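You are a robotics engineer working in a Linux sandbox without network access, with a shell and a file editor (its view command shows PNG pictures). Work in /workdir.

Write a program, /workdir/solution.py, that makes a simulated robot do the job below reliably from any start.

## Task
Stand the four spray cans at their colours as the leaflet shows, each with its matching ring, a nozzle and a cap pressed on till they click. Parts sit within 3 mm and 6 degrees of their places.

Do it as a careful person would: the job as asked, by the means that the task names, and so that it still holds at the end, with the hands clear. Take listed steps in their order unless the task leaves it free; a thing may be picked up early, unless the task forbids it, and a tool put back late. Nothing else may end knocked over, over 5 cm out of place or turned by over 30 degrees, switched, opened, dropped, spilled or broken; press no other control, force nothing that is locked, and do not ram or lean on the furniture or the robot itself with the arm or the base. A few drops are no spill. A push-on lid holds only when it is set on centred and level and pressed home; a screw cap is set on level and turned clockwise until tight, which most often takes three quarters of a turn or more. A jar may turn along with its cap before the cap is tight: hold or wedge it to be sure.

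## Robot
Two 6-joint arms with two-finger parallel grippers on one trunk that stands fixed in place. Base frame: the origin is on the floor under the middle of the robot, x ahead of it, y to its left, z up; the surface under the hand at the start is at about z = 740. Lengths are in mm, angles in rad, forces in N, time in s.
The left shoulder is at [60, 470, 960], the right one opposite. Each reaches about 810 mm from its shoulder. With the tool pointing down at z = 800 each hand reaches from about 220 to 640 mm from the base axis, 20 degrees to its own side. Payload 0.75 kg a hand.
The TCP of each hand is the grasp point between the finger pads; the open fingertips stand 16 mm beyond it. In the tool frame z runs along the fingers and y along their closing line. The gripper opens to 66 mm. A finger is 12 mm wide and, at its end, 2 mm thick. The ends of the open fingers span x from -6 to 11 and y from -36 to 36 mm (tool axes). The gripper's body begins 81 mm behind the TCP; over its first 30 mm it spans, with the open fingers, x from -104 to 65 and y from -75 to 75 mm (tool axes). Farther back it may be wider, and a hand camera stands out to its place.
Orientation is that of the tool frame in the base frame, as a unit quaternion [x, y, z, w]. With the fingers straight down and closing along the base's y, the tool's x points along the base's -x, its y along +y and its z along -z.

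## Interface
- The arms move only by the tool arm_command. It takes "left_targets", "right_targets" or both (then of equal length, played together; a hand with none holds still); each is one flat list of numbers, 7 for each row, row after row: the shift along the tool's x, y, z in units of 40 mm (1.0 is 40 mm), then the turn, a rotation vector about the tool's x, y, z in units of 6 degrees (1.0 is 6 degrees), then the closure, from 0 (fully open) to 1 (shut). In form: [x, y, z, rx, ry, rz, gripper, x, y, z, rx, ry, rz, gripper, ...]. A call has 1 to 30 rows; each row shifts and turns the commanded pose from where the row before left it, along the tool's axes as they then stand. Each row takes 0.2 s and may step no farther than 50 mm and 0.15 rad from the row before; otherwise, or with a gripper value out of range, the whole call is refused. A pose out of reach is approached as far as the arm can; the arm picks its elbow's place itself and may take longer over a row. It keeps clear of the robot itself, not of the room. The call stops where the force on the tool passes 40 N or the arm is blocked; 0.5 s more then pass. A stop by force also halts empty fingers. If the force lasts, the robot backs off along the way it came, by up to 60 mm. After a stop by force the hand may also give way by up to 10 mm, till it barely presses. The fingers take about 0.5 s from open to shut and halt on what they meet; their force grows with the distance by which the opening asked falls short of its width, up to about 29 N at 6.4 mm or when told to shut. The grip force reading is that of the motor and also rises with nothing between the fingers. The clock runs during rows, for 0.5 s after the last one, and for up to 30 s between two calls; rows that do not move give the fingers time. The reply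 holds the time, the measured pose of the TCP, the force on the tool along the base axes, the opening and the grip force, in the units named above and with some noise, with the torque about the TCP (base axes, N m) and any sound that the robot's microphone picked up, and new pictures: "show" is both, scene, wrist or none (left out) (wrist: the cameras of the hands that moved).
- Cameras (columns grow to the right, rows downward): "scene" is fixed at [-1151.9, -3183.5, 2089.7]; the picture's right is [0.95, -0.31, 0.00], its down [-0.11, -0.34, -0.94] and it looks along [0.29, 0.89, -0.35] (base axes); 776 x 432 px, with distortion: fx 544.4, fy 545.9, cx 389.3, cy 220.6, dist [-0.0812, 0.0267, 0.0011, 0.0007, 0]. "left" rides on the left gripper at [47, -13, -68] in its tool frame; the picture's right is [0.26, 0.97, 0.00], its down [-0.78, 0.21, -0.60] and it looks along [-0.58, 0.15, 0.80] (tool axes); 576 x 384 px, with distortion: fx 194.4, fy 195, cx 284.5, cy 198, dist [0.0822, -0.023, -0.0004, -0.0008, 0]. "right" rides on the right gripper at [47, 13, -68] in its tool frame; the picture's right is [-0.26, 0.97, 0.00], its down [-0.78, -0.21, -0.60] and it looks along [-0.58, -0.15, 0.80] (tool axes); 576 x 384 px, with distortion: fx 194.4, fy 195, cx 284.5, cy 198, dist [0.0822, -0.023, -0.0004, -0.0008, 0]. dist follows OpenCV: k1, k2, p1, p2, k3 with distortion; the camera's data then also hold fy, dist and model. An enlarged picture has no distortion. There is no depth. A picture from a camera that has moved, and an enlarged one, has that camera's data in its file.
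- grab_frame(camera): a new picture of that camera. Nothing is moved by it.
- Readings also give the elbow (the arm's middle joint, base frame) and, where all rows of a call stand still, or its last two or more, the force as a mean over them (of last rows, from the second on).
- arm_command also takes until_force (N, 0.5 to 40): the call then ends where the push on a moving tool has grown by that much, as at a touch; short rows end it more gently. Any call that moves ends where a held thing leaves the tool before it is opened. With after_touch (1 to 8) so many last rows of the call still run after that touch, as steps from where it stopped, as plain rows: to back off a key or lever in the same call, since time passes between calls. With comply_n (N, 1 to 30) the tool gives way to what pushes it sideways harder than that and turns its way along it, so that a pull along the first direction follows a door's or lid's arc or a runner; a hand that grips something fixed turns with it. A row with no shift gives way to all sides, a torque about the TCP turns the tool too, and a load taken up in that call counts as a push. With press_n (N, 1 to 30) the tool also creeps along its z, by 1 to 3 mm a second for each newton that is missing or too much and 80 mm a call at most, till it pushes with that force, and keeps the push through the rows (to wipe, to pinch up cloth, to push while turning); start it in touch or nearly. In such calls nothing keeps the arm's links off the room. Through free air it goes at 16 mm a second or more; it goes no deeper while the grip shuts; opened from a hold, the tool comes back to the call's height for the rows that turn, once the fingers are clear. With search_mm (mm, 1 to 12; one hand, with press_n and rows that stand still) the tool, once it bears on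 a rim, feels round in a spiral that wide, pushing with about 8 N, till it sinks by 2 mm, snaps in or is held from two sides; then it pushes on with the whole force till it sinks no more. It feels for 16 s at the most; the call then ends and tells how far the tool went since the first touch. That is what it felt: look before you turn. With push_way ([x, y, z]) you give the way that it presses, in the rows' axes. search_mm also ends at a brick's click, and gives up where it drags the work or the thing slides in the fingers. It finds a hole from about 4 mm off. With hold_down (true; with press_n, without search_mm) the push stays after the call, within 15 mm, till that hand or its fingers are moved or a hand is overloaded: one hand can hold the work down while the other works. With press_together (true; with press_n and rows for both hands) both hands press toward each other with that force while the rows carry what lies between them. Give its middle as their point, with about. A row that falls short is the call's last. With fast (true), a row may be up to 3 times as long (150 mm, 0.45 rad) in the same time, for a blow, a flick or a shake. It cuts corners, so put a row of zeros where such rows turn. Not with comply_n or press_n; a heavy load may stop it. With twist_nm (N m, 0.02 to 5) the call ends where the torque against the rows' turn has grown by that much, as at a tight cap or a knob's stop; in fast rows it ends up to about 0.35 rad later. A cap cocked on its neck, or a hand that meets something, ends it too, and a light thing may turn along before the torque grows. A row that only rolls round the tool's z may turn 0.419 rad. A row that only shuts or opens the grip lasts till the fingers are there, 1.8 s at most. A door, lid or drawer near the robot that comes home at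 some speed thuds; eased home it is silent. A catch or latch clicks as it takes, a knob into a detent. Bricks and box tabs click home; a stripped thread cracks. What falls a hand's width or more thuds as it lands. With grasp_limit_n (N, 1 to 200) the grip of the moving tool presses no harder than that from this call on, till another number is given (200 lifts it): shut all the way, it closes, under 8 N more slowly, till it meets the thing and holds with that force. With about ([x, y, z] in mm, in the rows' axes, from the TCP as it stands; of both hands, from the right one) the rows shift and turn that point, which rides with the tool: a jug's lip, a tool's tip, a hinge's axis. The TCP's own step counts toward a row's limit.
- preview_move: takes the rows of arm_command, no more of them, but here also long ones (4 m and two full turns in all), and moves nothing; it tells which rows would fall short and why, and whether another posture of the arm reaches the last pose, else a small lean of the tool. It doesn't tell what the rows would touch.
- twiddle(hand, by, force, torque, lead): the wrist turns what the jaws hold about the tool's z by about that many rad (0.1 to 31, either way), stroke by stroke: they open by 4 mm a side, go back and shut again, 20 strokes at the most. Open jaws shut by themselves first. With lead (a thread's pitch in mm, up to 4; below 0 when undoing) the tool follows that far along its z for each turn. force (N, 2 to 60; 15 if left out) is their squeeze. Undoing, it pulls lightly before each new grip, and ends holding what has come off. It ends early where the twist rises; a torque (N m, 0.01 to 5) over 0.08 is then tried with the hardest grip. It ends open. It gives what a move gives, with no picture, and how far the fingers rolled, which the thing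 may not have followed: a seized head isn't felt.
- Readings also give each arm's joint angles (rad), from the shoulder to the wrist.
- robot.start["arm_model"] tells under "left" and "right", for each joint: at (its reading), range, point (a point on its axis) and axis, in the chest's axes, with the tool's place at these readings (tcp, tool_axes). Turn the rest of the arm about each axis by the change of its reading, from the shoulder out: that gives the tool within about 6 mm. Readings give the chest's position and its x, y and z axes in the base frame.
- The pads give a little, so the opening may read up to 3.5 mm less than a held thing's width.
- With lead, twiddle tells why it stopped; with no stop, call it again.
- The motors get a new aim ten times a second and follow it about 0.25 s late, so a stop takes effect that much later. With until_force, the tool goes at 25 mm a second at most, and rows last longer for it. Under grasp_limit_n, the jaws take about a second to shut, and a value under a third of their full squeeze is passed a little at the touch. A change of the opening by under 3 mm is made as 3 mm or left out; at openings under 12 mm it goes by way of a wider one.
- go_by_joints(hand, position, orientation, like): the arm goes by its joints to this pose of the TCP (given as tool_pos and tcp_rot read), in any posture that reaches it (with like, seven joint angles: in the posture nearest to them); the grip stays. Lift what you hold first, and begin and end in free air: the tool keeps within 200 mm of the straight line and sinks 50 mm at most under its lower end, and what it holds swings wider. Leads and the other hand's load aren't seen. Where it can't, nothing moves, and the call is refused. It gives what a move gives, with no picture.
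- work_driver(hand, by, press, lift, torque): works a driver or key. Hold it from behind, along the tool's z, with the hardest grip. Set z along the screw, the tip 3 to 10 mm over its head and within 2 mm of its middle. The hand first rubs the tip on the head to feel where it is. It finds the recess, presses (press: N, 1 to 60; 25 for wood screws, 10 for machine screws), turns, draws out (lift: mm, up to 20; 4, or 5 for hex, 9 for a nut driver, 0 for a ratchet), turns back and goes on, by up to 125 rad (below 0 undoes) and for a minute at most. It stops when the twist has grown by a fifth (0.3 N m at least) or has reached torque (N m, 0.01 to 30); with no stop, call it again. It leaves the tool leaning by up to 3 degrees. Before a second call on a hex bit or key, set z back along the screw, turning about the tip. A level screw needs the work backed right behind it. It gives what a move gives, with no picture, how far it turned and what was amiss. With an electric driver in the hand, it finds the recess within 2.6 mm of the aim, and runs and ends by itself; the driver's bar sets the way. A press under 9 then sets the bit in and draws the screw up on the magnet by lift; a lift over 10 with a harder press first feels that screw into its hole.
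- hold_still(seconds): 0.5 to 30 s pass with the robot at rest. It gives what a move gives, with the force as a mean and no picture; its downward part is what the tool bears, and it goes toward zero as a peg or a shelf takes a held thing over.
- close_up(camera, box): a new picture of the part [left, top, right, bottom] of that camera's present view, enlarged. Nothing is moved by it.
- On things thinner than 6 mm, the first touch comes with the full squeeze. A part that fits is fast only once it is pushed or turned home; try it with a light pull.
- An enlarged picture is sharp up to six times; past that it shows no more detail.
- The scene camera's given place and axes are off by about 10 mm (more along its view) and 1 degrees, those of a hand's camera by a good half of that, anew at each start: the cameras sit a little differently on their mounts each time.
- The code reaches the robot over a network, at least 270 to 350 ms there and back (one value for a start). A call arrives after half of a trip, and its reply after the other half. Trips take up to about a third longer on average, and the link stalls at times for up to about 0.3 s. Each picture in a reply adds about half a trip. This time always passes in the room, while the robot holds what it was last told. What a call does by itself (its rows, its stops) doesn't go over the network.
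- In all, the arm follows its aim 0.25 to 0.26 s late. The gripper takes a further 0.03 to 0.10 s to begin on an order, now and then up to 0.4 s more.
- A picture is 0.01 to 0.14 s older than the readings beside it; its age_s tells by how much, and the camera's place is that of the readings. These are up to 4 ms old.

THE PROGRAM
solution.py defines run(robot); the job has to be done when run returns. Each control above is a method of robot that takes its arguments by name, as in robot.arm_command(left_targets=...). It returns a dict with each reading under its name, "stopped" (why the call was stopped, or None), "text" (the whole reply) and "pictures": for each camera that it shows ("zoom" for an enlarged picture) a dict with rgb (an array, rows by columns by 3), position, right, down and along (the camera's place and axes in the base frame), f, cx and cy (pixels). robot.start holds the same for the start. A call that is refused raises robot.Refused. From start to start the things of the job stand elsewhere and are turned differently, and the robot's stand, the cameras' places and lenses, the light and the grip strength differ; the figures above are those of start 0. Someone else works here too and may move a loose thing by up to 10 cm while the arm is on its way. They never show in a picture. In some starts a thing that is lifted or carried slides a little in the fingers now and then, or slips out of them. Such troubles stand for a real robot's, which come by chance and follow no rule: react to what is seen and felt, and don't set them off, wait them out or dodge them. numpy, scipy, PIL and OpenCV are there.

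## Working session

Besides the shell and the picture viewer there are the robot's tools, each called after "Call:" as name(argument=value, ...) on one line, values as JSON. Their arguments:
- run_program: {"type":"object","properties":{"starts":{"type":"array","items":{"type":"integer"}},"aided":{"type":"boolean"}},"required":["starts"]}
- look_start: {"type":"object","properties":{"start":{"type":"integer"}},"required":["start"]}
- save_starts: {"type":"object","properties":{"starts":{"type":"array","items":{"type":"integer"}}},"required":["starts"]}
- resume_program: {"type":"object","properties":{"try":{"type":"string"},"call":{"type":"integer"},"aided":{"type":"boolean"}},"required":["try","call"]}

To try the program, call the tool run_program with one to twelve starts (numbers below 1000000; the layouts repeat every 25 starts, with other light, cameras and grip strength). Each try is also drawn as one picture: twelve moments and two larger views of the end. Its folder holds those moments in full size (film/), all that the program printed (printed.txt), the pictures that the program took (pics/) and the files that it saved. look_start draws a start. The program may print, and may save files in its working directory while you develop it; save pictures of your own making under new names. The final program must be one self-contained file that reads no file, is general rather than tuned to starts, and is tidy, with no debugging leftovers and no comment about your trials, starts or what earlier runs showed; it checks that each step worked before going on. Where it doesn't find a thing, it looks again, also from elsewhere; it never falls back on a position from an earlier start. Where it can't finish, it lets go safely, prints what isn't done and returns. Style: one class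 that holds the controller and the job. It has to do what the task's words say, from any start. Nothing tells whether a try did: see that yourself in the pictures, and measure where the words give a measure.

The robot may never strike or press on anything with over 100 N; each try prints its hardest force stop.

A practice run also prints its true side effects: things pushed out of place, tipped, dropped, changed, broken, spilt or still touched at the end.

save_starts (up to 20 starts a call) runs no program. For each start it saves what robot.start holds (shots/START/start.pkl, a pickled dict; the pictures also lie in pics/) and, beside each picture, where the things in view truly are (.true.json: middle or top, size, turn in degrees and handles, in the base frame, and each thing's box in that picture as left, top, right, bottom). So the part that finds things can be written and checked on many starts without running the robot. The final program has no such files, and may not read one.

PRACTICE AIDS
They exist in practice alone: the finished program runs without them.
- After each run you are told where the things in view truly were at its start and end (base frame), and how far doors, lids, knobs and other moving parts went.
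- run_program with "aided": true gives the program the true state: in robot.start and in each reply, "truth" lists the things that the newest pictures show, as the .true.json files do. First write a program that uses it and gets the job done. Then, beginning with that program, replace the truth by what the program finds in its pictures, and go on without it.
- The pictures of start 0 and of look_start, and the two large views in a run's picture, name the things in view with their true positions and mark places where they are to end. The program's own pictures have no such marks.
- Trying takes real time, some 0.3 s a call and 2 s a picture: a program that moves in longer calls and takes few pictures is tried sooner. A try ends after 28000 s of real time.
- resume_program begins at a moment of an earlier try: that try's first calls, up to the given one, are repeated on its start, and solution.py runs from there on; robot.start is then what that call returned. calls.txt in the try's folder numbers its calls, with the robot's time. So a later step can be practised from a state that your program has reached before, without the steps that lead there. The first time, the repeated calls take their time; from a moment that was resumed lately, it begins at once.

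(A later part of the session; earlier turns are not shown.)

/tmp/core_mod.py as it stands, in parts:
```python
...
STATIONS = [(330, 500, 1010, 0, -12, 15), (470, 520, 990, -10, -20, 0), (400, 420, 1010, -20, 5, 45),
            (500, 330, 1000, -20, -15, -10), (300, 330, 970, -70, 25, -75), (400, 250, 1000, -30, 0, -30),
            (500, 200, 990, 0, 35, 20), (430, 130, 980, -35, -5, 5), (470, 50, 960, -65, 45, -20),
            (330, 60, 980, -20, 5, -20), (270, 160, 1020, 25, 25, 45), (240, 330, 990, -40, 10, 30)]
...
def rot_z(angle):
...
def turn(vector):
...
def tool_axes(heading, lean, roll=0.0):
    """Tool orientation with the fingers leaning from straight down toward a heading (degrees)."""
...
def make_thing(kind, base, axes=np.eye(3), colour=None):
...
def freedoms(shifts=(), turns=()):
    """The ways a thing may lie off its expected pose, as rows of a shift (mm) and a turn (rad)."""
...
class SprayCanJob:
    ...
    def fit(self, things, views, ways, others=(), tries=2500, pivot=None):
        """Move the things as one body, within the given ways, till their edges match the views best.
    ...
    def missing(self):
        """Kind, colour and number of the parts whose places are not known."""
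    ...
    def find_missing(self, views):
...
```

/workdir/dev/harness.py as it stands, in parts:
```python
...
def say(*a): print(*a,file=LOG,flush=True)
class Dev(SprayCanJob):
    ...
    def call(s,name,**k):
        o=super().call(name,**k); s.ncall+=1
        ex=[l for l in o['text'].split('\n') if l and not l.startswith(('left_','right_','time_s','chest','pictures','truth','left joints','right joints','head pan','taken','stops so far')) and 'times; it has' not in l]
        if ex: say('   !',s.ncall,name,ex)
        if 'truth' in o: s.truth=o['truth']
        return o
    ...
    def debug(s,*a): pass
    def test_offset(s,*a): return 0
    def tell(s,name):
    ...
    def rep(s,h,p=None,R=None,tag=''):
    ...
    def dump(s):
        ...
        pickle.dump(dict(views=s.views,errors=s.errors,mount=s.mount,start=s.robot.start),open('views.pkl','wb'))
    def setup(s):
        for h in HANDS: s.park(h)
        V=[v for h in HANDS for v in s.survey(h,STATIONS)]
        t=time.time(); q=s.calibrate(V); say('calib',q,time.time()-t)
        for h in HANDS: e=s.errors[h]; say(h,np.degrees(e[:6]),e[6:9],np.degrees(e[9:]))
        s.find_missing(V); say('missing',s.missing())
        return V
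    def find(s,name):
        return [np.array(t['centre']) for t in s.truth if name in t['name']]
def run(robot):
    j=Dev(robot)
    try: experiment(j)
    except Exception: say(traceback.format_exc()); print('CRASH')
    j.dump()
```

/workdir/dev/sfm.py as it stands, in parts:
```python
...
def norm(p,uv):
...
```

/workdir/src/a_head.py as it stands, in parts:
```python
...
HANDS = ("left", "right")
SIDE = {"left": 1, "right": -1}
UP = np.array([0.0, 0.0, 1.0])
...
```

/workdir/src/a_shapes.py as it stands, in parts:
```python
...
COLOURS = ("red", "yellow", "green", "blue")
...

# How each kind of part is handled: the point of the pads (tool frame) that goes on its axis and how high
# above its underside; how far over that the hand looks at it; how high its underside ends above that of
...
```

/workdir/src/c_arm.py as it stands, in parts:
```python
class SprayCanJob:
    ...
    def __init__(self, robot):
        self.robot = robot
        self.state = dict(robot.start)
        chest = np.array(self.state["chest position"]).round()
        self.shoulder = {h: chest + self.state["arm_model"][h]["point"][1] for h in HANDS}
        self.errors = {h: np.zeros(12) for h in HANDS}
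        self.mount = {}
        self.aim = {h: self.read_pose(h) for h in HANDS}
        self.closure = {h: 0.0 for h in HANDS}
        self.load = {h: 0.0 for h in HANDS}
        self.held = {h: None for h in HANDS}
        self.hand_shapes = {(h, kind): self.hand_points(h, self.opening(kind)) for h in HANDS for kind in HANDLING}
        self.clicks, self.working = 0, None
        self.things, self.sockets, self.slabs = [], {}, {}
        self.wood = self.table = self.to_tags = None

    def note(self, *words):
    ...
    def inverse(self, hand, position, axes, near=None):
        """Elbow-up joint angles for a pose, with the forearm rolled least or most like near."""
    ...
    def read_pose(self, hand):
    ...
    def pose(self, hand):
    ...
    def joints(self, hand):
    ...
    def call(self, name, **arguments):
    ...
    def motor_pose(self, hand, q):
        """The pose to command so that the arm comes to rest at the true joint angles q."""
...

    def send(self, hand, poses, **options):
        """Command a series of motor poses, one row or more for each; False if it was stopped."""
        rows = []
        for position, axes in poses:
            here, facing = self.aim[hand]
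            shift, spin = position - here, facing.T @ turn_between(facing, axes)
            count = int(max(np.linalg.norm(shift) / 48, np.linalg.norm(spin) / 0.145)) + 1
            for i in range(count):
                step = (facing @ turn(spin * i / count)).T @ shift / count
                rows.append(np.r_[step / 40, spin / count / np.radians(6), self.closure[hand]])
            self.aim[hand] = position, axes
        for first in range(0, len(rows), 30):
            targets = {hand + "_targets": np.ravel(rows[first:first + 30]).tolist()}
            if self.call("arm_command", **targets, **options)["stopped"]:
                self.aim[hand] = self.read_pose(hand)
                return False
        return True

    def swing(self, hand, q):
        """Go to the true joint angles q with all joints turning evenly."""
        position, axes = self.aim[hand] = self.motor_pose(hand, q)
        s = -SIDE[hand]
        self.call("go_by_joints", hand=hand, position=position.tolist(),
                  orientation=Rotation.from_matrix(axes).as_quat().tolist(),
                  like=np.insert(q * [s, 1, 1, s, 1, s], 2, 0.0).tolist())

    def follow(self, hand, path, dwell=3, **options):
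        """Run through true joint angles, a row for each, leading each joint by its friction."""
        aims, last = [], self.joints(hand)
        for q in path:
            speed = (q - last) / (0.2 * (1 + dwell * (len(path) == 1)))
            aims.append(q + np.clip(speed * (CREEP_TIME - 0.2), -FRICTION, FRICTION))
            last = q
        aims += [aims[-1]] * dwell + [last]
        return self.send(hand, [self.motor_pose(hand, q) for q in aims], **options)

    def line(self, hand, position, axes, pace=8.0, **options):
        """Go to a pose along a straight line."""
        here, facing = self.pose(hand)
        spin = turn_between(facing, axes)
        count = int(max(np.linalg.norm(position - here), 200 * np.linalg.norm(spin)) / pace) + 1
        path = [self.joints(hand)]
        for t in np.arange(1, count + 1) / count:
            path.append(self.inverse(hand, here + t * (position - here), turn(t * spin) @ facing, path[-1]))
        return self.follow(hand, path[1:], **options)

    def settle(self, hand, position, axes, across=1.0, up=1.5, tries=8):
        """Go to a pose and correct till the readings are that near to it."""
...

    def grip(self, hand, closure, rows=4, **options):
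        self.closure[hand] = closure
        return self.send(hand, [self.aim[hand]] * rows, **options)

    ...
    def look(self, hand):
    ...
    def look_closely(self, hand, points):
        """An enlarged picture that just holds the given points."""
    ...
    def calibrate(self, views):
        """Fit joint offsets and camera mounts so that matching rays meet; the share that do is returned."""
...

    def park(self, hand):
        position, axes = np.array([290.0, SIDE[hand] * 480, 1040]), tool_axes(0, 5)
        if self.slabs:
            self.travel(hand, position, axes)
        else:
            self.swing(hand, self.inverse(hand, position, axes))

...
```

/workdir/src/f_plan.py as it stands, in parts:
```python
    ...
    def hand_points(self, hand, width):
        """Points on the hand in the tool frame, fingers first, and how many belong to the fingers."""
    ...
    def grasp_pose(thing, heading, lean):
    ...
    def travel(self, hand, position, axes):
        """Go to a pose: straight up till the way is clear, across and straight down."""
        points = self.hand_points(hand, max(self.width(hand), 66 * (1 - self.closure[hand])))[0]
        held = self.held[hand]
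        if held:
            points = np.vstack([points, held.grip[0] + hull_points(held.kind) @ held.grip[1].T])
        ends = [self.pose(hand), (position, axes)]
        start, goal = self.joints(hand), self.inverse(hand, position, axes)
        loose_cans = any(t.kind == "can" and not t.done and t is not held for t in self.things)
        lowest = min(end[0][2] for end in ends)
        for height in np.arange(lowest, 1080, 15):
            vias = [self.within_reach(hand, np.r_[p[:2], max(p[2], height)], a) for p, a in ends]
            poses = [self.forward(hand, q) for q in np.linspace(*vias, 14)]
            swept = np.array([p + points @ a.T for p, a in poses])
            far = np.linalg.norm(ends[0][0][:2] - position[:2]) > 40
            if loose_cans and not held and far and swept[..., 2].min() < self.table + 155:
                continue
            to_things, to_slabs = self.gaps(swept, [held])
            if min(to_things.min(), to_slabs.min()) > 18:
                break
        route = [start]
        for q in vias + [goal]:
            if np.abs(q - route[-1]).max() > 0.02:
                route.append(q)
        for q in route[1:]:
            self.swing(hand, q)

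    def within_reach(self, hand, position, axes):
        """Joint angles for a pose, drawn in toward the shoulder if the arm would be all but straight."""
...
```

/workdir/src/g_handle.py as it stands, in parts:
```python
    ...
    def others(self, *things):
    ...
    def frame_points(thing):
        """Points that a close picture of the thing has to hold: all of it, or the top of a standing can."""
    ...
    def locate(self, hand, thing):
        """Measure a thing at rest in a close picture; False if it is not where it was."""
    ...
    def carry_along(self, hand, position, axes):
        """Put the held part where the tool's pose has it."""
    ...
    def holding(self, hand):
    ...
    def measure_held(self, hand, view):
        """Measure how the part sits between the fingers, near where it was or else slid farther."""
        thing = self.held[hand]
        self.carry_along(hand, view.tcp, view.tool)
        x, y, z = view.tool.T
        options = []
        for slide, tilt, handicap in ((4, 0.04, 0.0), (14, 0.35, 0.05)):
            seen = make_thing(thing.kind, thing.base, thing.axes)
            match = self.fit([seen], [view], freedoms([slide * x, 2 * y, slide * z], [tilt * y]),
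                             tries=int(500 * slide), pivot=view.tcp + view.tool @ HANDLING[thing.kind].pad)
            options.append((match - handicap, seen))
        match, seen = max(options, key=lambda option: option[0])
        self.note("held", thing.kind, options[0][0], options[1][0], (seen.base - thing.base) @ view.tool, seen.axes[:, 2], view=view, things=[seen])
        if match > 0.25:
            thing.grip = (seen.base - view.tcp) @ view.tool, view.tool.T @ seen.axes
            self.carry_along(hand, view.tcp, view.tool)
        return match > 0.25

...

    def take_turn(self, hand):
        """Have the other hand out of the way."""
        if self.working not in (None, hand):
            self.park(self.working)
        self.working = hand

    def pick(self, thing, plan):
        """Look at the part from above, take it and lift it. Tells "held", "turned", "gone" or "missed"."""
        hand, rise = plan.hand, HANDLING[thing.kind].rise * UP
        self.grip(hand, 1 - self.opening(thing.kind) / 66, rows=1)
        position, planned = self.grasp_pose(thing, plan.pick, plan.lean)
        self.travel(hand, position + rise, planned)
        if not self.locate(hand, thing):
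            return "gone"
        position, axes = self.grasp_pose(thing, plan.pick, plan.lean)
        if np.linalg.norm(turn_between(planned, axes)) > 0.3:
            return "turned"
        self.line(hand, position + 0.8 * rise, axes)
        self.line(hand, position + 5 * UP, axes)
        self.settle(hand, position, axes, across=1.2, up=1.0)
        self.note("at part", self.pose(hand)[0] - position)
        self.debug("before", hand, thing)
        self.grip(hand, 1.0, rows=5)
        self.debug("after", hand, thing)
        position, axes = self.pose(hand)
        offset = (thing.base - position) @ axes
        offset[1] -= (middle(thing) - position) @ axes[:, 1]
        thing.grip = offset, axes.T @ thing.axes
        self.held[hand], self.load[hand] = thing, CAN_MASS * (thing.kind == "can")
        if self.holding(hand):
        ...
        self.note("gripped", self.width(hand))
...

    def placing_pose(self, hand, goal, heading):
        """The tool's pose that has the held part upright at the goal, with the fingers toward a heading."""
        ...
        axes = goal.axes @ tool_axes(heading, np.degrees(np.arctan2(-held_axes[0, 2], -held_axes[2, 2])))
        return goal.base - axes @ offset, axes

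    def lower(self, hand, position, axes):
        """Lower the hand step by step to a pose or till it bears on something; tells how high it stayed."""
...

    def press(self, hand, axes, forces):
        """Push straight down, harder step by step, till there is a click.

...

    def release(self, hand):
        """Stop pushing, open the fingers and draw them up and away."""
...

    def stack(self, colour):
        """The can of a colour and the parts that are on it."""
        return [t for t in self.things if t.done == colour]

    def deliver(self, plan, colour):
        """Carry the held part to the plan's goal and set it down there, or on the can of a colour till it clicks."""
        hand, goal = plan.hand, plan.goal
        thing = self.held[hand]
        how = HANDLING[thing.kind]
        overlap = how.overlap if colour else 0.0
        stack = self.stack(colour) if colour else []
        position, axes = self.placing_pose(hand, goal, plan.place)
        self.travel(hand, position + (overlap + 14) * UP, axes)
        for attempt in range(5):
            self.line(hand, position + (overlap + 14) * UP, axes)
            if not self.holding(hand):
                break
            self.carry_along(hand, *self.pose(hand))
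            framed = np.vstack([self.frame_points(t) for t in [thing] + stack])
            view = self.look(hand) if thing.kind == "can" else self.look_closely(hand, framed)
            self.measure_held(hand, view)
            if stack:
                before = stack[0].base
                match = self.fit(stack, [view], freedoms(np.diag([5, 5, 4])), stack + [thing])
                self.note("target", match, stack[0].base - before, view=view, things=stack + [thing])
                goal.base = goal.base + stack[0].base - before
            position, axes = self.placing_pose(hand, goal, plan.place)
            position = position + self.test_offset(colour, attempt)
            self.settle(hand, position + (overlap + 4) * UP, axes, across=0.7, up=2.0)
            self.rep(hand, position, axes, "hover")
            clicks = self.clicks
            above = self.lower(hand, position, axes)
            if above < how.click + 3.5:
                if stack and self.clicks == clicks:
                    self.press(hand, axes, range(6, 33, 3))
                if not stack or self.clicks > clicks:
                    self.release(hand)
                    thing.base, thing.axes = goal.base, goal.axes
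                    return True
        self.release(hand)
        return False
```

View /tmp/m.png

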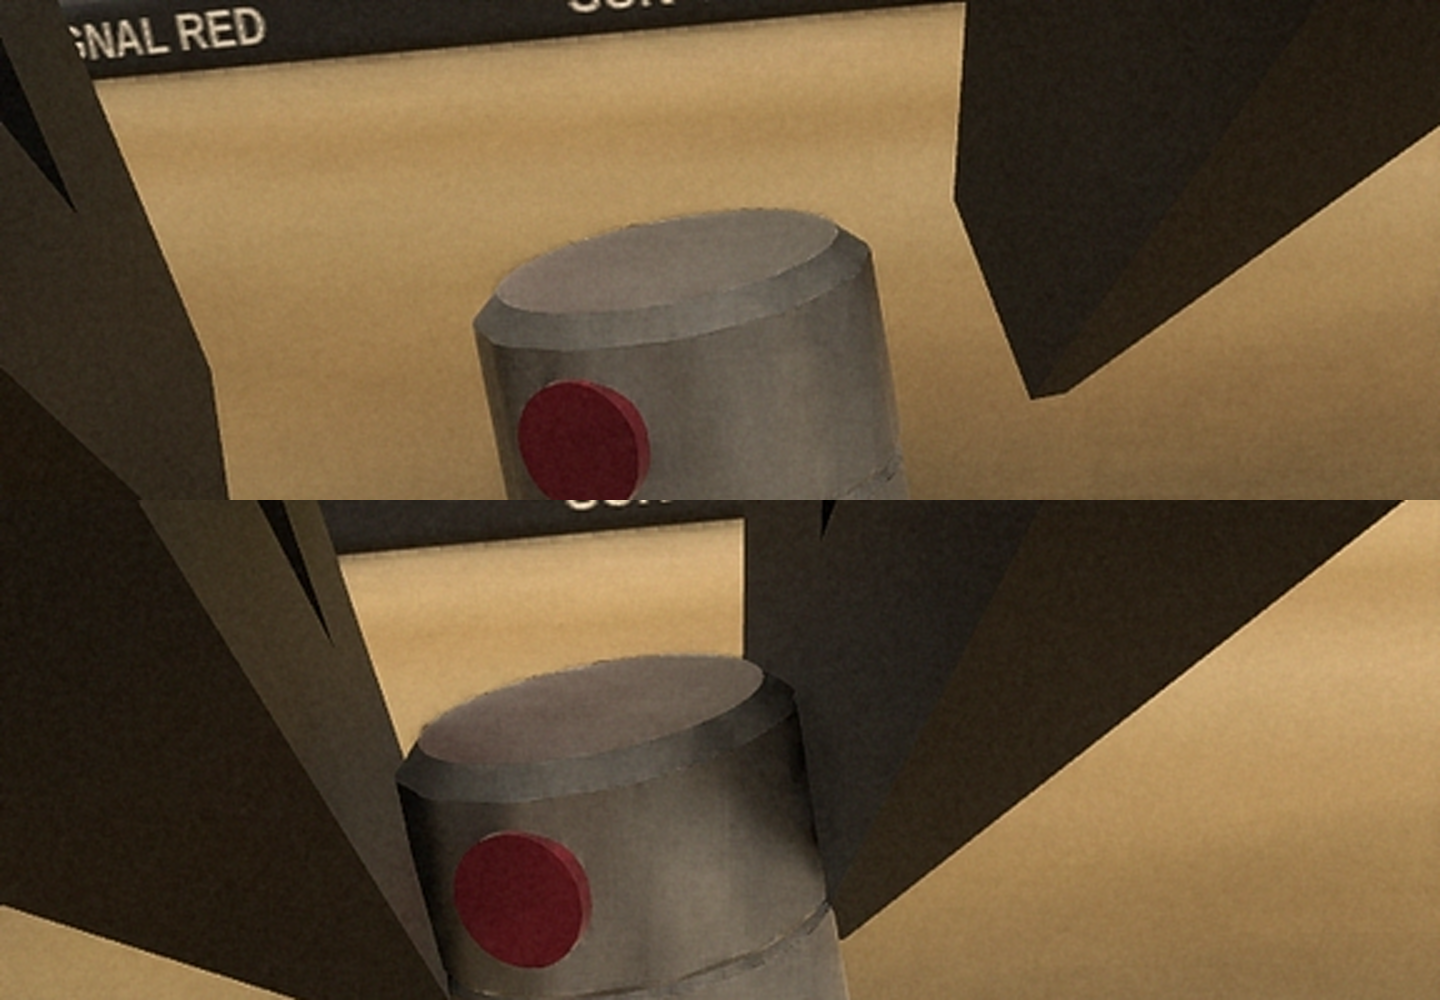

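```bash
cd /workdir; python3 - <<'E'
s=open('src/c_arm.py').read()
a=s.index('    def swing(self'); b=s.index('    def follow(self')
s=s[:a]+'''    def swing(self, hand, q):
        """Go to the true joint angles q with all joints turning evenly; False if it was stopped."""
        position, axes = self.motor_pose(hand, q)
        s = -SIDE[hand]
        try:
            reply = self.call("go_by_joints", hand=hand, position=position.tolist(),
                              orientation=Rotation.from_matrix(axes).as_quat().tolist(),
                              like=np.insert(q * [s, 1, 1, s, 1, s], 2, 0.0).tolist())
        except self.robot.Refused:
            self.note("REFUSED swing", q)
            start = self.joints(hand)
            return self.follow(hand, np.linspace(start, q, int(np.abs(q - start).max() / 0.06) + 2)[1:])
        self.aim[hand] = self.read_pose(hand) if reply["stopped"] else (position, axes)
        return not reply["stopped"]

'''+s[b:]
a=s.index('    def park(self')
s=s[:a]
s=s.replace("def follow(self, hand, path, dwell=3, **options):","def follow(self, hand, path):")
s=s.replace("(1 + dwell * (len(path) == 1))","(1 + 3 * (len(path) == 1))").replace("aims += [aims[-1]] * dwell + [last]","aims += [aims[-1]] * 3 + [last]")
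s=s.replace("for q in aims], **options)","for q in aims])").replace("def line(self, hand, position, axes, pace=8.0, **options):","def line(self, hand, position, axes, pace=10.0):").replace("path[1:], **options)","path[1:])")
s=s.replace("def send(self, hand, poses, **options):","def send(self, hand, poses):").replace('**targets, **options)','**targets)').replace("rows=4, **options):","rows=4):").replace("* rows, **options)","* rows)")
open('src/c_arm.py','w').write(s)

s=open('src/f_plan.py').read()
s=s.replace('''        """Go to a pose: straight up till the way is clear, across and straight down."""
''','''        """Go to a pose: straight up till the way is clear, across and straight down; False if stopped."""
''')
s=s.replace("start, goal = self.joints(hand), self.inverse(hand, position, axes)","start, goal = self.joints(hand), self.within_reach(hand, position, axes)")
s=s.replace('''        for q in route[1:]:
            self.swing(hand, q)
''','''        return all(self.swing(hand, q) for q in route[1:] or [goal])
''')
s=s.replace('''        points = self.hand_points(hand, max(''','''        if not self.slabs:
            return self.swing(hand, self.inverse(hand, position, axes))
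        points = self.hand_points(hand, max(''')
s=s.replace("loose_cans = any(t.kind == \"can\" and not t.done and t is not held for t in self.things)","loose_cans = sum(t.kind == \"can\" and bool(t.done) for t in self.things) < len(COLOURS)")
open('src/f_plan.py','w').write(s)

s=open('src/g_handle.py').read()
s=s.replace("freedoms([slide * x, 2 * y, slide * z], [tilt * y]),","freedoms([slide * x, 3 * y, slide * z], [tilt * y, roll]),")
s=s.replace("        options = []\n        for slide","        roll = np.cross(y, thing.axes[:, 2]) * (0.02 if thing.kind == \"can\" else 0.09)\n        options = []\n        for slide")
s=s.replace("tries=int(500 * slide)","tries=900 * slide")
a=s.index('    def take_turn('); b=s.index('    def pick(')
s=s[:a]+s[b:]
s=s.replace('''        self.line(hand, position + 0.8 * rise, axes)
        self.line(hand, position + 5 * UP, axes)
        self.settle(hand, position, axes, across=1.2, up=1.0)
        self.note("at part", self.pose(hand)[0] - position)
        self.debug("before", hand, thing)
        self.grip(hand, 1.0, rows=5)
        self.debug("after", hand, thing)
''','''        if np.linalg.norm((position - self.pose(hand)[0])[:2]) > 3:
            self.line(hand, position + 0.8 * rise, axes)
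        slack = HANDLING[thing.kind].slack
        if not (self.line(hand, position + (3 - slack) * UP, axes) and self.settle(hand, position, axes, 1.5, slack)):
            self.line(hand, position + rise, axes)
            return "gone"
        self.note("at part", self.pose(hand)[0] - position)
        self.grip(hand, 1.0, rows=5)
''')
s=s.replace('''        self.travel(hand, position + rise, planned)
        if not self.locate(hand, thing):''','''        if not (self.travel(hand, position + rise, planned) and self.locate(hand, thing)):''')
s=s.replace('''        return goal.base - axes @ offset, axes
''','''        axes = turn(np.cross(axes @ held_axes[:, 2], goal.axes[:, 2])) @ axes
        return goal.base - axes @ offset, axes
''')
a=s.index('    def lower('); b=s.index('    def press(')
s=s[:a]+'''    def lower(self, hand, position, axes, enough):
        """Lower the hand step by step till it is that little above a pose; False if it bears on something before."""
        above, stalls = self.pose(hand)[0][2] - position[2], 0
        while above > enough and stalls < 2:
            moved_on = self.line(hand, position + max(above - 7, -3.0) * UP, axes)
            before, above = above, self.pose(hand)[0][2] - position[2]
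            stalls = 2 if not moved_on else stalls + 1 if before - above < 0.7 else 0
            self.rep(hand, position, axes, "  lower")
        return above < enough + 3

'''+s[b:]
a=s.index('    def stack(')
s=s[:a]+'''    def stack(self, colour):
        """The can of a colour and the parts that are on it."""
        return [t for kind in HANDLING for t in self.things if t.kind == kind and t.done == colour]

    def take_aim(self, hand, goal, stack):
        """Measure the held part and the can under it in one picture; False if either is not seen."""
        thing = self.held[hand]
        self.carry_along(hand, *self.pose(hand))
        framed = np.vstack([self.frame_points(t) for t in [thing] + stack])
        view = self.look(hand) if thing.kind == "can" else self.look_closely(hand, framed)
        if not self.measure_held(hand, view):
            return False
        if stack:
            seen = [make_thing(t.kind, t.base, t.axes) for t in stack]
            match = self.fit(seen, [view], freedoms(np.diag([6, 6, 4])), seen + [thing])
            shift = seen[0].base - stack[0].base
            self.note("target", match, shift, view=view, things=seen + [thing])
            if match < 0.3:
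                return False
            for t in stack + [goal]:
                t.base = t.base + shift
        return True

    def deliver(self, plan, colour):
        """Carry the held part to the plan's goal and set it down there, or into the place of a colour."""
        hand, goal = plan.hand, plan.goal
        thing = self.held[hand]
        how = HANDLING[thing.kind]
        overlap, stack = (how.overlap, self.stack(colour)) if colour else (0.0, [])
        clicks = self.clicks
        for attempt in range(5):
            position, axes = self.placing_pose(hand, goal, plan.place)
            if attempt == 0:
                self.travel(hand, position + (overlap + 16) * UP, axes)
            if not (self.holding(hand) and self.line(hand, position + (overlap + 13) * UP, axes)):
                continue
            if not self.take_aim(hand, goal, stack) and attempt < 2:
                continue
            position, axes = self.placing_pose(hand, goal, plan.place)
            position = position + self.test_offset(colour, attempt)
            self.settle(hand, position + (overlap + 5) * UP, axes, how.aim if colour else 3.0, 3.0)
            self.rep(hand, position, axes, "hover")
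            down = self.holding(hand) and self.lower(hand, position, axes, how.click if stack else -0.5)
            if down and stack and self.clicks == clicks:
                self.press(hand, axes, how.forces)
            if self.clicks > clicks if stack else down and self.holding(hand):
                self.release(hand)
                thing.base, thing.axes = goal.base, goal.axes @ rot_z(self.twist(thing, goal))
                return True
        self.release(hand)
        return False

    @staticmethod
    def twist(thing, goal):
        x, y, _ = thing.axes[:, 0] @ goal.axes
        return np.arctan2(y, x) if thing.kind == "nozzle" else 0.0
'''
open('src/g_handle.py','w').write(s)

s=open('src/a_shapes.py').read()
a=s.index('# How each kind'); b=s.index('CAN_MASS')
s=s[:a]+'''# How each kind of part is handled, in the leaflet's order (mm, N):
#   pad, height  the point of the pads (tool frame) that goes on the part's axis, and how far above its underside
#   rise, slack  how far over this grasp the hand looks at the part, and how much it may miss the grasp's height
#   seat         how high the part's underside ends above that of the socket or can that takes it
#   overlap, aim how far above the seat the two first meet, and how well they have to be in line there
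#   click        how far above the seat the part rests before it is pressed, and forces, the pushes then tried
HANDLING = {
    "can": SimpleNamespace(pad=(4, 0, 0), height=80, rise=78, slack=3.0, seat=0.0, overlap=22.5, aim=1.2),
    "ring": SimpleNamespace(pad=(7, 0, 12.5), height=6.5, rise=26, slack=1.0, seat=105.8, overlap=19.5, aim=1.2,
                            click=2.5, forces=(12, 20, 27, 32, 37, 42)),
    "nozzle": SimpleNamespace(pad=(7, 0, 12.5), height=9, rise=26, slack=1.3, seat=125.5, overlap=5.5, aim=0.7,
                              click=4.0, forces=(8, 12, 16, 20, 25, 30)),
    "cap": SimpleNamespace(pad=(5, 0, 7), height=20, rise=36, slack=2.5, seat=117.0, overlap=23.5, aim=1.2,
                           click=3.0, forces=(12, 18, 24, 30, 36, 42)),
}
'''+s[b:]
open('src/a_shapes.py','w').write(s)
E
cat > src/h_job.py <<'E'

    # ------------------------------------------------------------------ the job

    def take_turn(self, hand):
        """Have every other hand parked out of the way."""
        for other in HANDS:
            if other != hand and other not in self.parked:
                self.travel(other, PARKING * [1, SIDE[other], 1], tool_axes(0, 5))
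                self.parked.add(other)
        self.parked.discard(hand)

    def survey(self, count=2 * len(STATIONS), near=np.zeros(3)):
        """Pictures from so many of the viewing stations, those that look nearest to a place."""
        stops = []
        for hand in HANDS:
            s = SIDE[hand]
            for x, y, z, heading, lean, roll in STATIONS:
                position, axes = np.array([x, s * y, z]), tool_axes(s * heading, lean, s * roll)
                stops.append((np.linalg.norm((position + 100 * axes[:, 2] - near)[:2]), hand, position, axes))
        limit = sorted(stop[0] for stop in stops)[count - 1]
        views = []
        for distance, hand, position, axes in stops:
            if distance <= limit:
                self.take_turn(hand)
                if self.closure[hand]:
                    self.grip(hand, 0.0, rows=1)
                self.travel(hand, position, axes)
                views.append(self.look(hand))
        return views

    def search(self, lost):
        """Look for a part that is no longer where it was: round there first, then everywhere."""
        self.things = self.others(lost)
        for count in (6, 2 * len(STATIONS)):
            if self.missing():
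                self.find_missing(self.survey(count, lost.base))
        self.note("searched", self.missing())

    def check_seated(self, hand, thing, under):
        """Whether a picture shows the part at its seat."""
        if not self.locate(hand, thing):
            return False
        miss = thing.base - under.base - HANDLING[thing.kind].seat * UP
        self.note("seated", miss)
        return np.linalg.norm(miss) < 3

    def advance(self, kind, colour):
        """Make the next move that brings a part toward its place at a colour; False if there is none."""
        under = self.sockets[colour] if kind == "can" else self.stack(colour)[0]
        facing = rot_z(np.arctan2(self.to_tags[1], self.to_tags[0]))
        goal = make_thing(kind, under.base + HANDLING[kind].seat * UP, facing)
        loose = [t for t in self.things if t.kind == kind and not t.done and t.colour in (colour, None)]
        loose.sort(key=lambda t: np.linalg.norm(t.base - goal.base))
        thing, plan = next(((t, p) for t in loose for p in [self.plan(t, goal)] if p), (None, None))
        if not plan:
            return False
        hand, final = plan.hand, plan.goal is goal
        self.note("PLAN", kind, colour, plan.cost, hand, plan.lean, plan.pick, plan.place, thing.base, plan.goal.base, final)
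        self.take_turn(hand)
        if final and kind == "can":
            self.travel(hand, under.base + 75 * UP, self.grasp_pose(goal, plan.place, plan.lean)[1])
            self.locate(hand, under)
            goal.base = under.base
        outcome = self.pick(thing, plan)
        self.note("pick", outcome)
        if outcome == "held":
            delivered = self.deliver(plan, colour if final else None)
            self.note("delivered", delivered)
            if delivered and final and self.check_seated(hand, thing, under):
                thing.done = colour
            elif not delivered and not self.locate(hand, thing):
                self.search(thing)
            self.tell(colour if kind in ("can", "ring") else kind)
        elif outcome != "turned":
            self.search(thing)
        return True

    def assemble(self):
        """Work through the leaflet's steps, in each from the middle sockets outward."""
        order = sorted(COLOURS, key=lambda colour: abs(self.sockets[colour].base[1]))
        for step, kind in enumerate(HANDLING):
            for colour in 2 * order:
                for _ in range(5):
                    if len(self.stack(colour)) != step or not self.advance(kind, colour):
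                        break

    def prepare(self):
        """Calibrate the arms and find the stand and the parts."""
        views = self.survey()
        self.note("calib", self.calibrate(views))
        self.find_missing(views)
        self.note("missing", self.missing())
E
echo 'PARKING = np.array([290.0, 480.0, 1040.0])' >> src/a_head.py
sed -i 's/self.clicks, self.working = 0, None/self.clicks, self.parked = 0, set()/' src/c_arm.py
python3 - <<'E'
s=open('/workdir/dev/harness.py').read()
a=s.index("    def setup("); b=s.index("    def find(s")
s=s[:a]+s[b:]
s=s.replace("if 'truth' in o: s.truth=o['truth']","if o.get('stopped'): say('   ! STOPPED',s.ncall,name,o['stopped'])\n        if 'truth' in o: s.truth=o['truth']")
s=s.replace("    j.dump()\n","    j.dump(); print('stacks',{c:len(j.stack(c)) for c in COLOURS},'cpu',round(time.process_time()))\n")
open('/workdir/dev/harness.py','w').write(s)
E
cat > dev/e4.py <<'E'
def experiment(j):
    j.prepare()
    for h in HANDS: e=j.errors[h]; say(h,np.degrees(e[:6]),e[6:9],np.degrees(e[9:]))
    j.assemble(); j.take_turn(None)
E
./mk.sh dev/e4.py
```

```text
(no output)
```

Call:
run_program(starts=[2,8,34,7], aided=true)

```text
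start 2: the program ran to its end; ended at 1209 s after 711 calls; force stops 0; side effects: none; picture: runs/013_start2/film.png
truly, at the start (base frame, mm): can stand middle [523.0, 49.0, 764.0], turned 95.0 degrees; red spray can middle [410.0, 303.0, 813.0], turned -88.0 degrees; yellow spray can middle [499.0, 541.0, 766.0], turned -178.0 degrees; green spray can middle [548.0, 318.0, 813.0], turned 40.0 degrees; blue spray can middle [388.0, 534.0, 766.0], turned 178.0 degrees; red colour ring middle [386.0, 15.0, 754.0], turned -88.0 degrees; white nozzle middle [304.0, 143.0, 755.0], turned -88.0 degrees; black safety cap middle [429.0, -187.0, 763.0], turned -88.0 degrees; yellow colour ring middle [359.0, 225.0, 754.0], turned 131.0 degrees; white nozzle middle [306.0, 83.0, 755.0], turned -88.0 degrees; black safety cap middle [439.0, -342.0, 760.0], turned -127.0 degrees; green colour ring middle [382.0, -127.0, 754.0], turned 14.0 degrees; white nozzle middle [308.0, 23.0, 755.0], turned -88.0 degrees; black safety cap middle [523.0, -206.0, 763.0], turned -16.0 degrees; blue colour ring middle [383.0, 98.0, 754.0], turned -88.0 degrees; white nozzle middle [338.0, -36.0, 755.0], turned 154.0 degrees
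truly, at the end (base frame, mm): can stand middle [522.0, 49.0, 764.0], turned 95.0 degrees; red spray can middle [521.0, -71.0, 823.0], turned -124.0 degrees; yellow spray can middle [515.0, 8.0, 823.0], turned 6.0 degrees; green spray can middle [509.0, 88.0, 823.0], turned 66.0 degrees; blue spray can middle [503.0, 167.0, 823.0], turned 9.0 degrees; red colour ring middle [521.0, -71.0, 870.0], turned -103.0 degrees; white nozzle middle [503.0, 167.0, 890.0], turned 97.0 degrees; black safety cap middle [515.0, 8.0, 890.0], turned -54.0 degrees; yellow colour ring middle [515.0, 8.0, 870.0], turned 153.0 degrees; black safety cap middle [439.0, -343.0, 760.0], turned -127.0 degrees; green colour ring middle [509.0, 88.0, 870.0], turned 19.0 degrees; black safety cap middle [521.0, -71.0, 890.0], turned -22.0 degrees; blue colour ring middle [503.0, 167.0, 870.0], turned -74.0 degrees; black safety cap middle [509.0, 88.0, 890.0], turned -63.0 degrees
stacks {'red': 4, 'yellow': 4, 'green': 4, 'blue': 3} cpu 72

start 8: the program ran to its end; ended at 1056 s after 601 calls; force stops 0; side effects: none; picture: runs/013_start8/film.png
truly, at the start (base frame, mm): can stand middle [540.0, -50.0, 764.0], turned -90.0 degrees; red spray can middle [470.0, 195.0, 813.0], turned -90.0 degrees; yellow spray can middle [569.0, 430.0, 766.0], turned -175.0 degrees; green spray can middle [603.0, 199.0, 813.0], turned 98.0 degrees; blue spray can middle [461.0, 447.0, 766.0], turned -2.0 degrees; red colour ring middle [435.0, -91.0, 754.0], turned -90.0 degrees; white nozzle middle [377.0, 15.0, 755.0], turned 164.0 degrees; black safety cap middle [487.0, -287.0, 763.0], turned 30.0 degrees; yellow colour ring middle [392.0, 147.0, 754.0], turned -40.0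 degrees; white nozzle middle [358.0, -20.0, 755.0], turned -90.0 degrees; black safety cap middle [476.0, -354.0, 763.0], turned 44.0 degrees; green colour ring middle [431.0, -196.0, 754.0], turned -135.0 degrees; white nozzle middle [358.0, -80.0, 755.0], turned -90.0 degrees; black safety cap middle [624.0, -290.0, 763.0], turned -95.0 degrees; blue colour ring middle [435.0, -8.0, 754.0], turned -90.0 degrees; white nozzle middle [358.0, -140.0, 755.0], turned -90.0 degrees
truly, at the end (base frame, mm): can stand middle [540.0, -50.0, 764.0], turned -90.0 degrees; red spray can middle [550.0, 70.0, 823.0], turned -129.0 degrees; yellow spray can middle [549.0, -10.0, 823.0], turned 62.0 degrees; green spray can middle [549.0, -90.0, 823.0], turned 19.0 degrees; blue spray can middle [549.0, -169.0, 823.0], turned 157.0 degrees; red colour ring middle [550.0, 70.0, 870.0], turned -70.0 degrees; white nozzle middle [549.0, -10.0, 890.0], turned -87.0 degrees; black safety cap middle [549.0, -10.0, 890.0], turned 119.0 degrees; yellow colour ring middle [549.0, -10.0, 870.0], turned -19.0 degrees; white nozzle middle [550.0, 70.0, 890.0], turned -90.0 degrees; black safety cap middle [549.0, -90.0, 890.0], turned 16.0 degrees; green colour ring middle [549.0, -90.0, 870.0], turned -175.0 degrees; white nozzle middle [549.0, -90.0, 890.0], turned -86.0 degrees; black safety cap middle [550.0, 70.0, 890.0], turned -5.0 degrees; blue colour ring middle [549.0, -169.0, 870.0], turned -109.0 degrees; white nozzle middle [549.0, -169.0, 890.0], turned -89.0 degrees
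stacks {'red': 4, 'yellow': 4, 'green': 4, 'blue': 4} cpu 47

start 34: the program ran to its end; ended at 1119 s after 658 calls; force stops 0; side effects: none; picture: runs/013_start34/film.png
truly, at the start (base frame, mm): can stand middle [490.0, -50.0, 764.0], turned -90.0 degrees; red spray can middle [324.0, 155.0, 813.0], turned -115.0 degrees; yellow spray can middle [457.0, 272.0, 813.0], turned -97.0 degrees; green spray can middle [511.0, 165.0, 813.0], turned 120.0 degrees; blue spray can middle [326.0, 236.0, 813.0], turned 70.0 degrees; red colour ring middle [385.0, -91.0, 754.0], turned -90.0 degrees; white nozzle middle [308.0, 40.0, 755.0], turned -90.0 degrees; black safety cap middle [433.0, -293.0, 763.0], turned 52.0 degrees; yellow colour ring middle [385.0, 75.0, 754.0], turned -90.0 degrees; white nozzle middle [308.0, -20.0, 755.0], turned -90.0 degrees; black safety cap middle [455.0, -398.0, 763.0], turned -42.0 degrees; green colour ring middle [332.0, -253.0, 754.0], turned 151.0 degrees; white nozzle middle [308.0, -80.0, 755.0], turned -90.0 degrees; black safety cap middle [542.0, -295.0, 763.0], turned -118.0 degrees; blue colour ring middle [385.0, -8.0, 754.0], turned -90.0 degrees; white nozzle middle [308.0, -140.0, 755.0], turned -90.0 degrees
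truly, at the end (base frame, mm): can stand middle [489.0, -50.0, 764.0], turned -90.0 degrees; red spray can middle [499.0, 70.0, 823.0], turned 148.0 degrees; yellow spray can middle [499.0, -10.0, 823.0], turned -66.0 degrees; green spray can middle [499.0, -90.0, 823.0], turned 90.0 degrees; blue spray can middle [498.0, -171.0, 823.0], turned 39.0 degrees; red colour ring middle [499.0, 70.0, 870.0], turned -69.0 degrees; black safety cap middle [499.0, 70.0, 890.0], turned 111.0 degrees; yellow colour ring middle [499.0, -10.0, 870.0], turned -99.0 degrees; white nozzle middle [499.0, -10.0, 890.0], turned -87.0 degrees; black safety cap middle [499.0, -90.0, 890.0], turned -61.0 degrees; green colour ring middle [499.0, -90.0, 870.0], turned -151.0 degrees; black safety cap middle [499.0, -10.0, 890.0], turned -146.0 degrees; blue colour ring middle [498.0, -171.0, 870.0], turned -108.0 degrees; black safety cap middle [498.0, -171.0, 890.0], turned -30.0 degrees
stacks {'red': 4, 'yellow': 4, 'green': 4, 'blue': 4} cpu 35

start 7: the program ran to its end; ended at 1284 s after 755 calls; force stops 0; side effects: none; picture: runs/013_start7/film.png
truly, at the start (base frame, mm): can stand middle [599.0, 39.0, 764.0], turned -90.0 degrees; red spray can middle [470.0, 249.0, 813.0], turned -97.0 degrees; yellow spray can middle [534.0, 474.0, 805.0], turned -40.0 degrees; green spray can middle [600.0, 270.0, 813.0], turned -37.0 degrees; blue spray can middle [452.0, 383.0, 813.0], turned -2.0 degrees; red colour ring middle [494.0, -2.0, 754.0], turned -90.0 degrees; white nozzle middle [418.0, 130.0, 755.0], turned -90.0 degrees; black safety cap middle [501.0, -232.0, 763.0], turned -73.0 degrees; yellow colour ring middle [495.0, 164.0, 754.0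], turned -90.0 degrees; white nozzle middle [418.0, 70.0, 755.0], turned -90.0 degrees; black safety cap middle [559.0, -302.0, 763.0], turned 99.0 degrees; green colour ring middle [469.0, -128.0, 754.0], turned 50.0 degrees; white nozzle middle [419.0, 33.0, 755.0], turned -78.0 degrees; black safety cap middle [652.0, -178.0, 763.0], turned -108.0 degrees; blue colour ring middle [495.0, 81.0, 754.0], turned -90.0 degrees; white nozzle middle [417.0, -50.0, 755.0], turned -90.0 degrees
truly, at the end (base frame, mm): can stand middle [599.0, 39.0, 764.0], turned -90.0 degrees; red spray can middle [611.0, 159.0, 823.0], turned -135.0 degrees; yellow spray can middle [610.0, 79.0, 823.0], turned -79.0 degrees; green spray can middle [609.0, -2.0, 823.0], turned 33.0 degrees; blue spray can middle [608.0, -82.0, 823.0], turned 160.0 degrees; black safety cap middle [608.0, -82.0, 890.0], turned 27.0 degrees; black safety cap middle [618.0, -367.0, 759.0], turned -23.0 degrees
stacks {'red': 3, 'yellow': 4, 'green': 4, 'blue': 4} cpu 62
```

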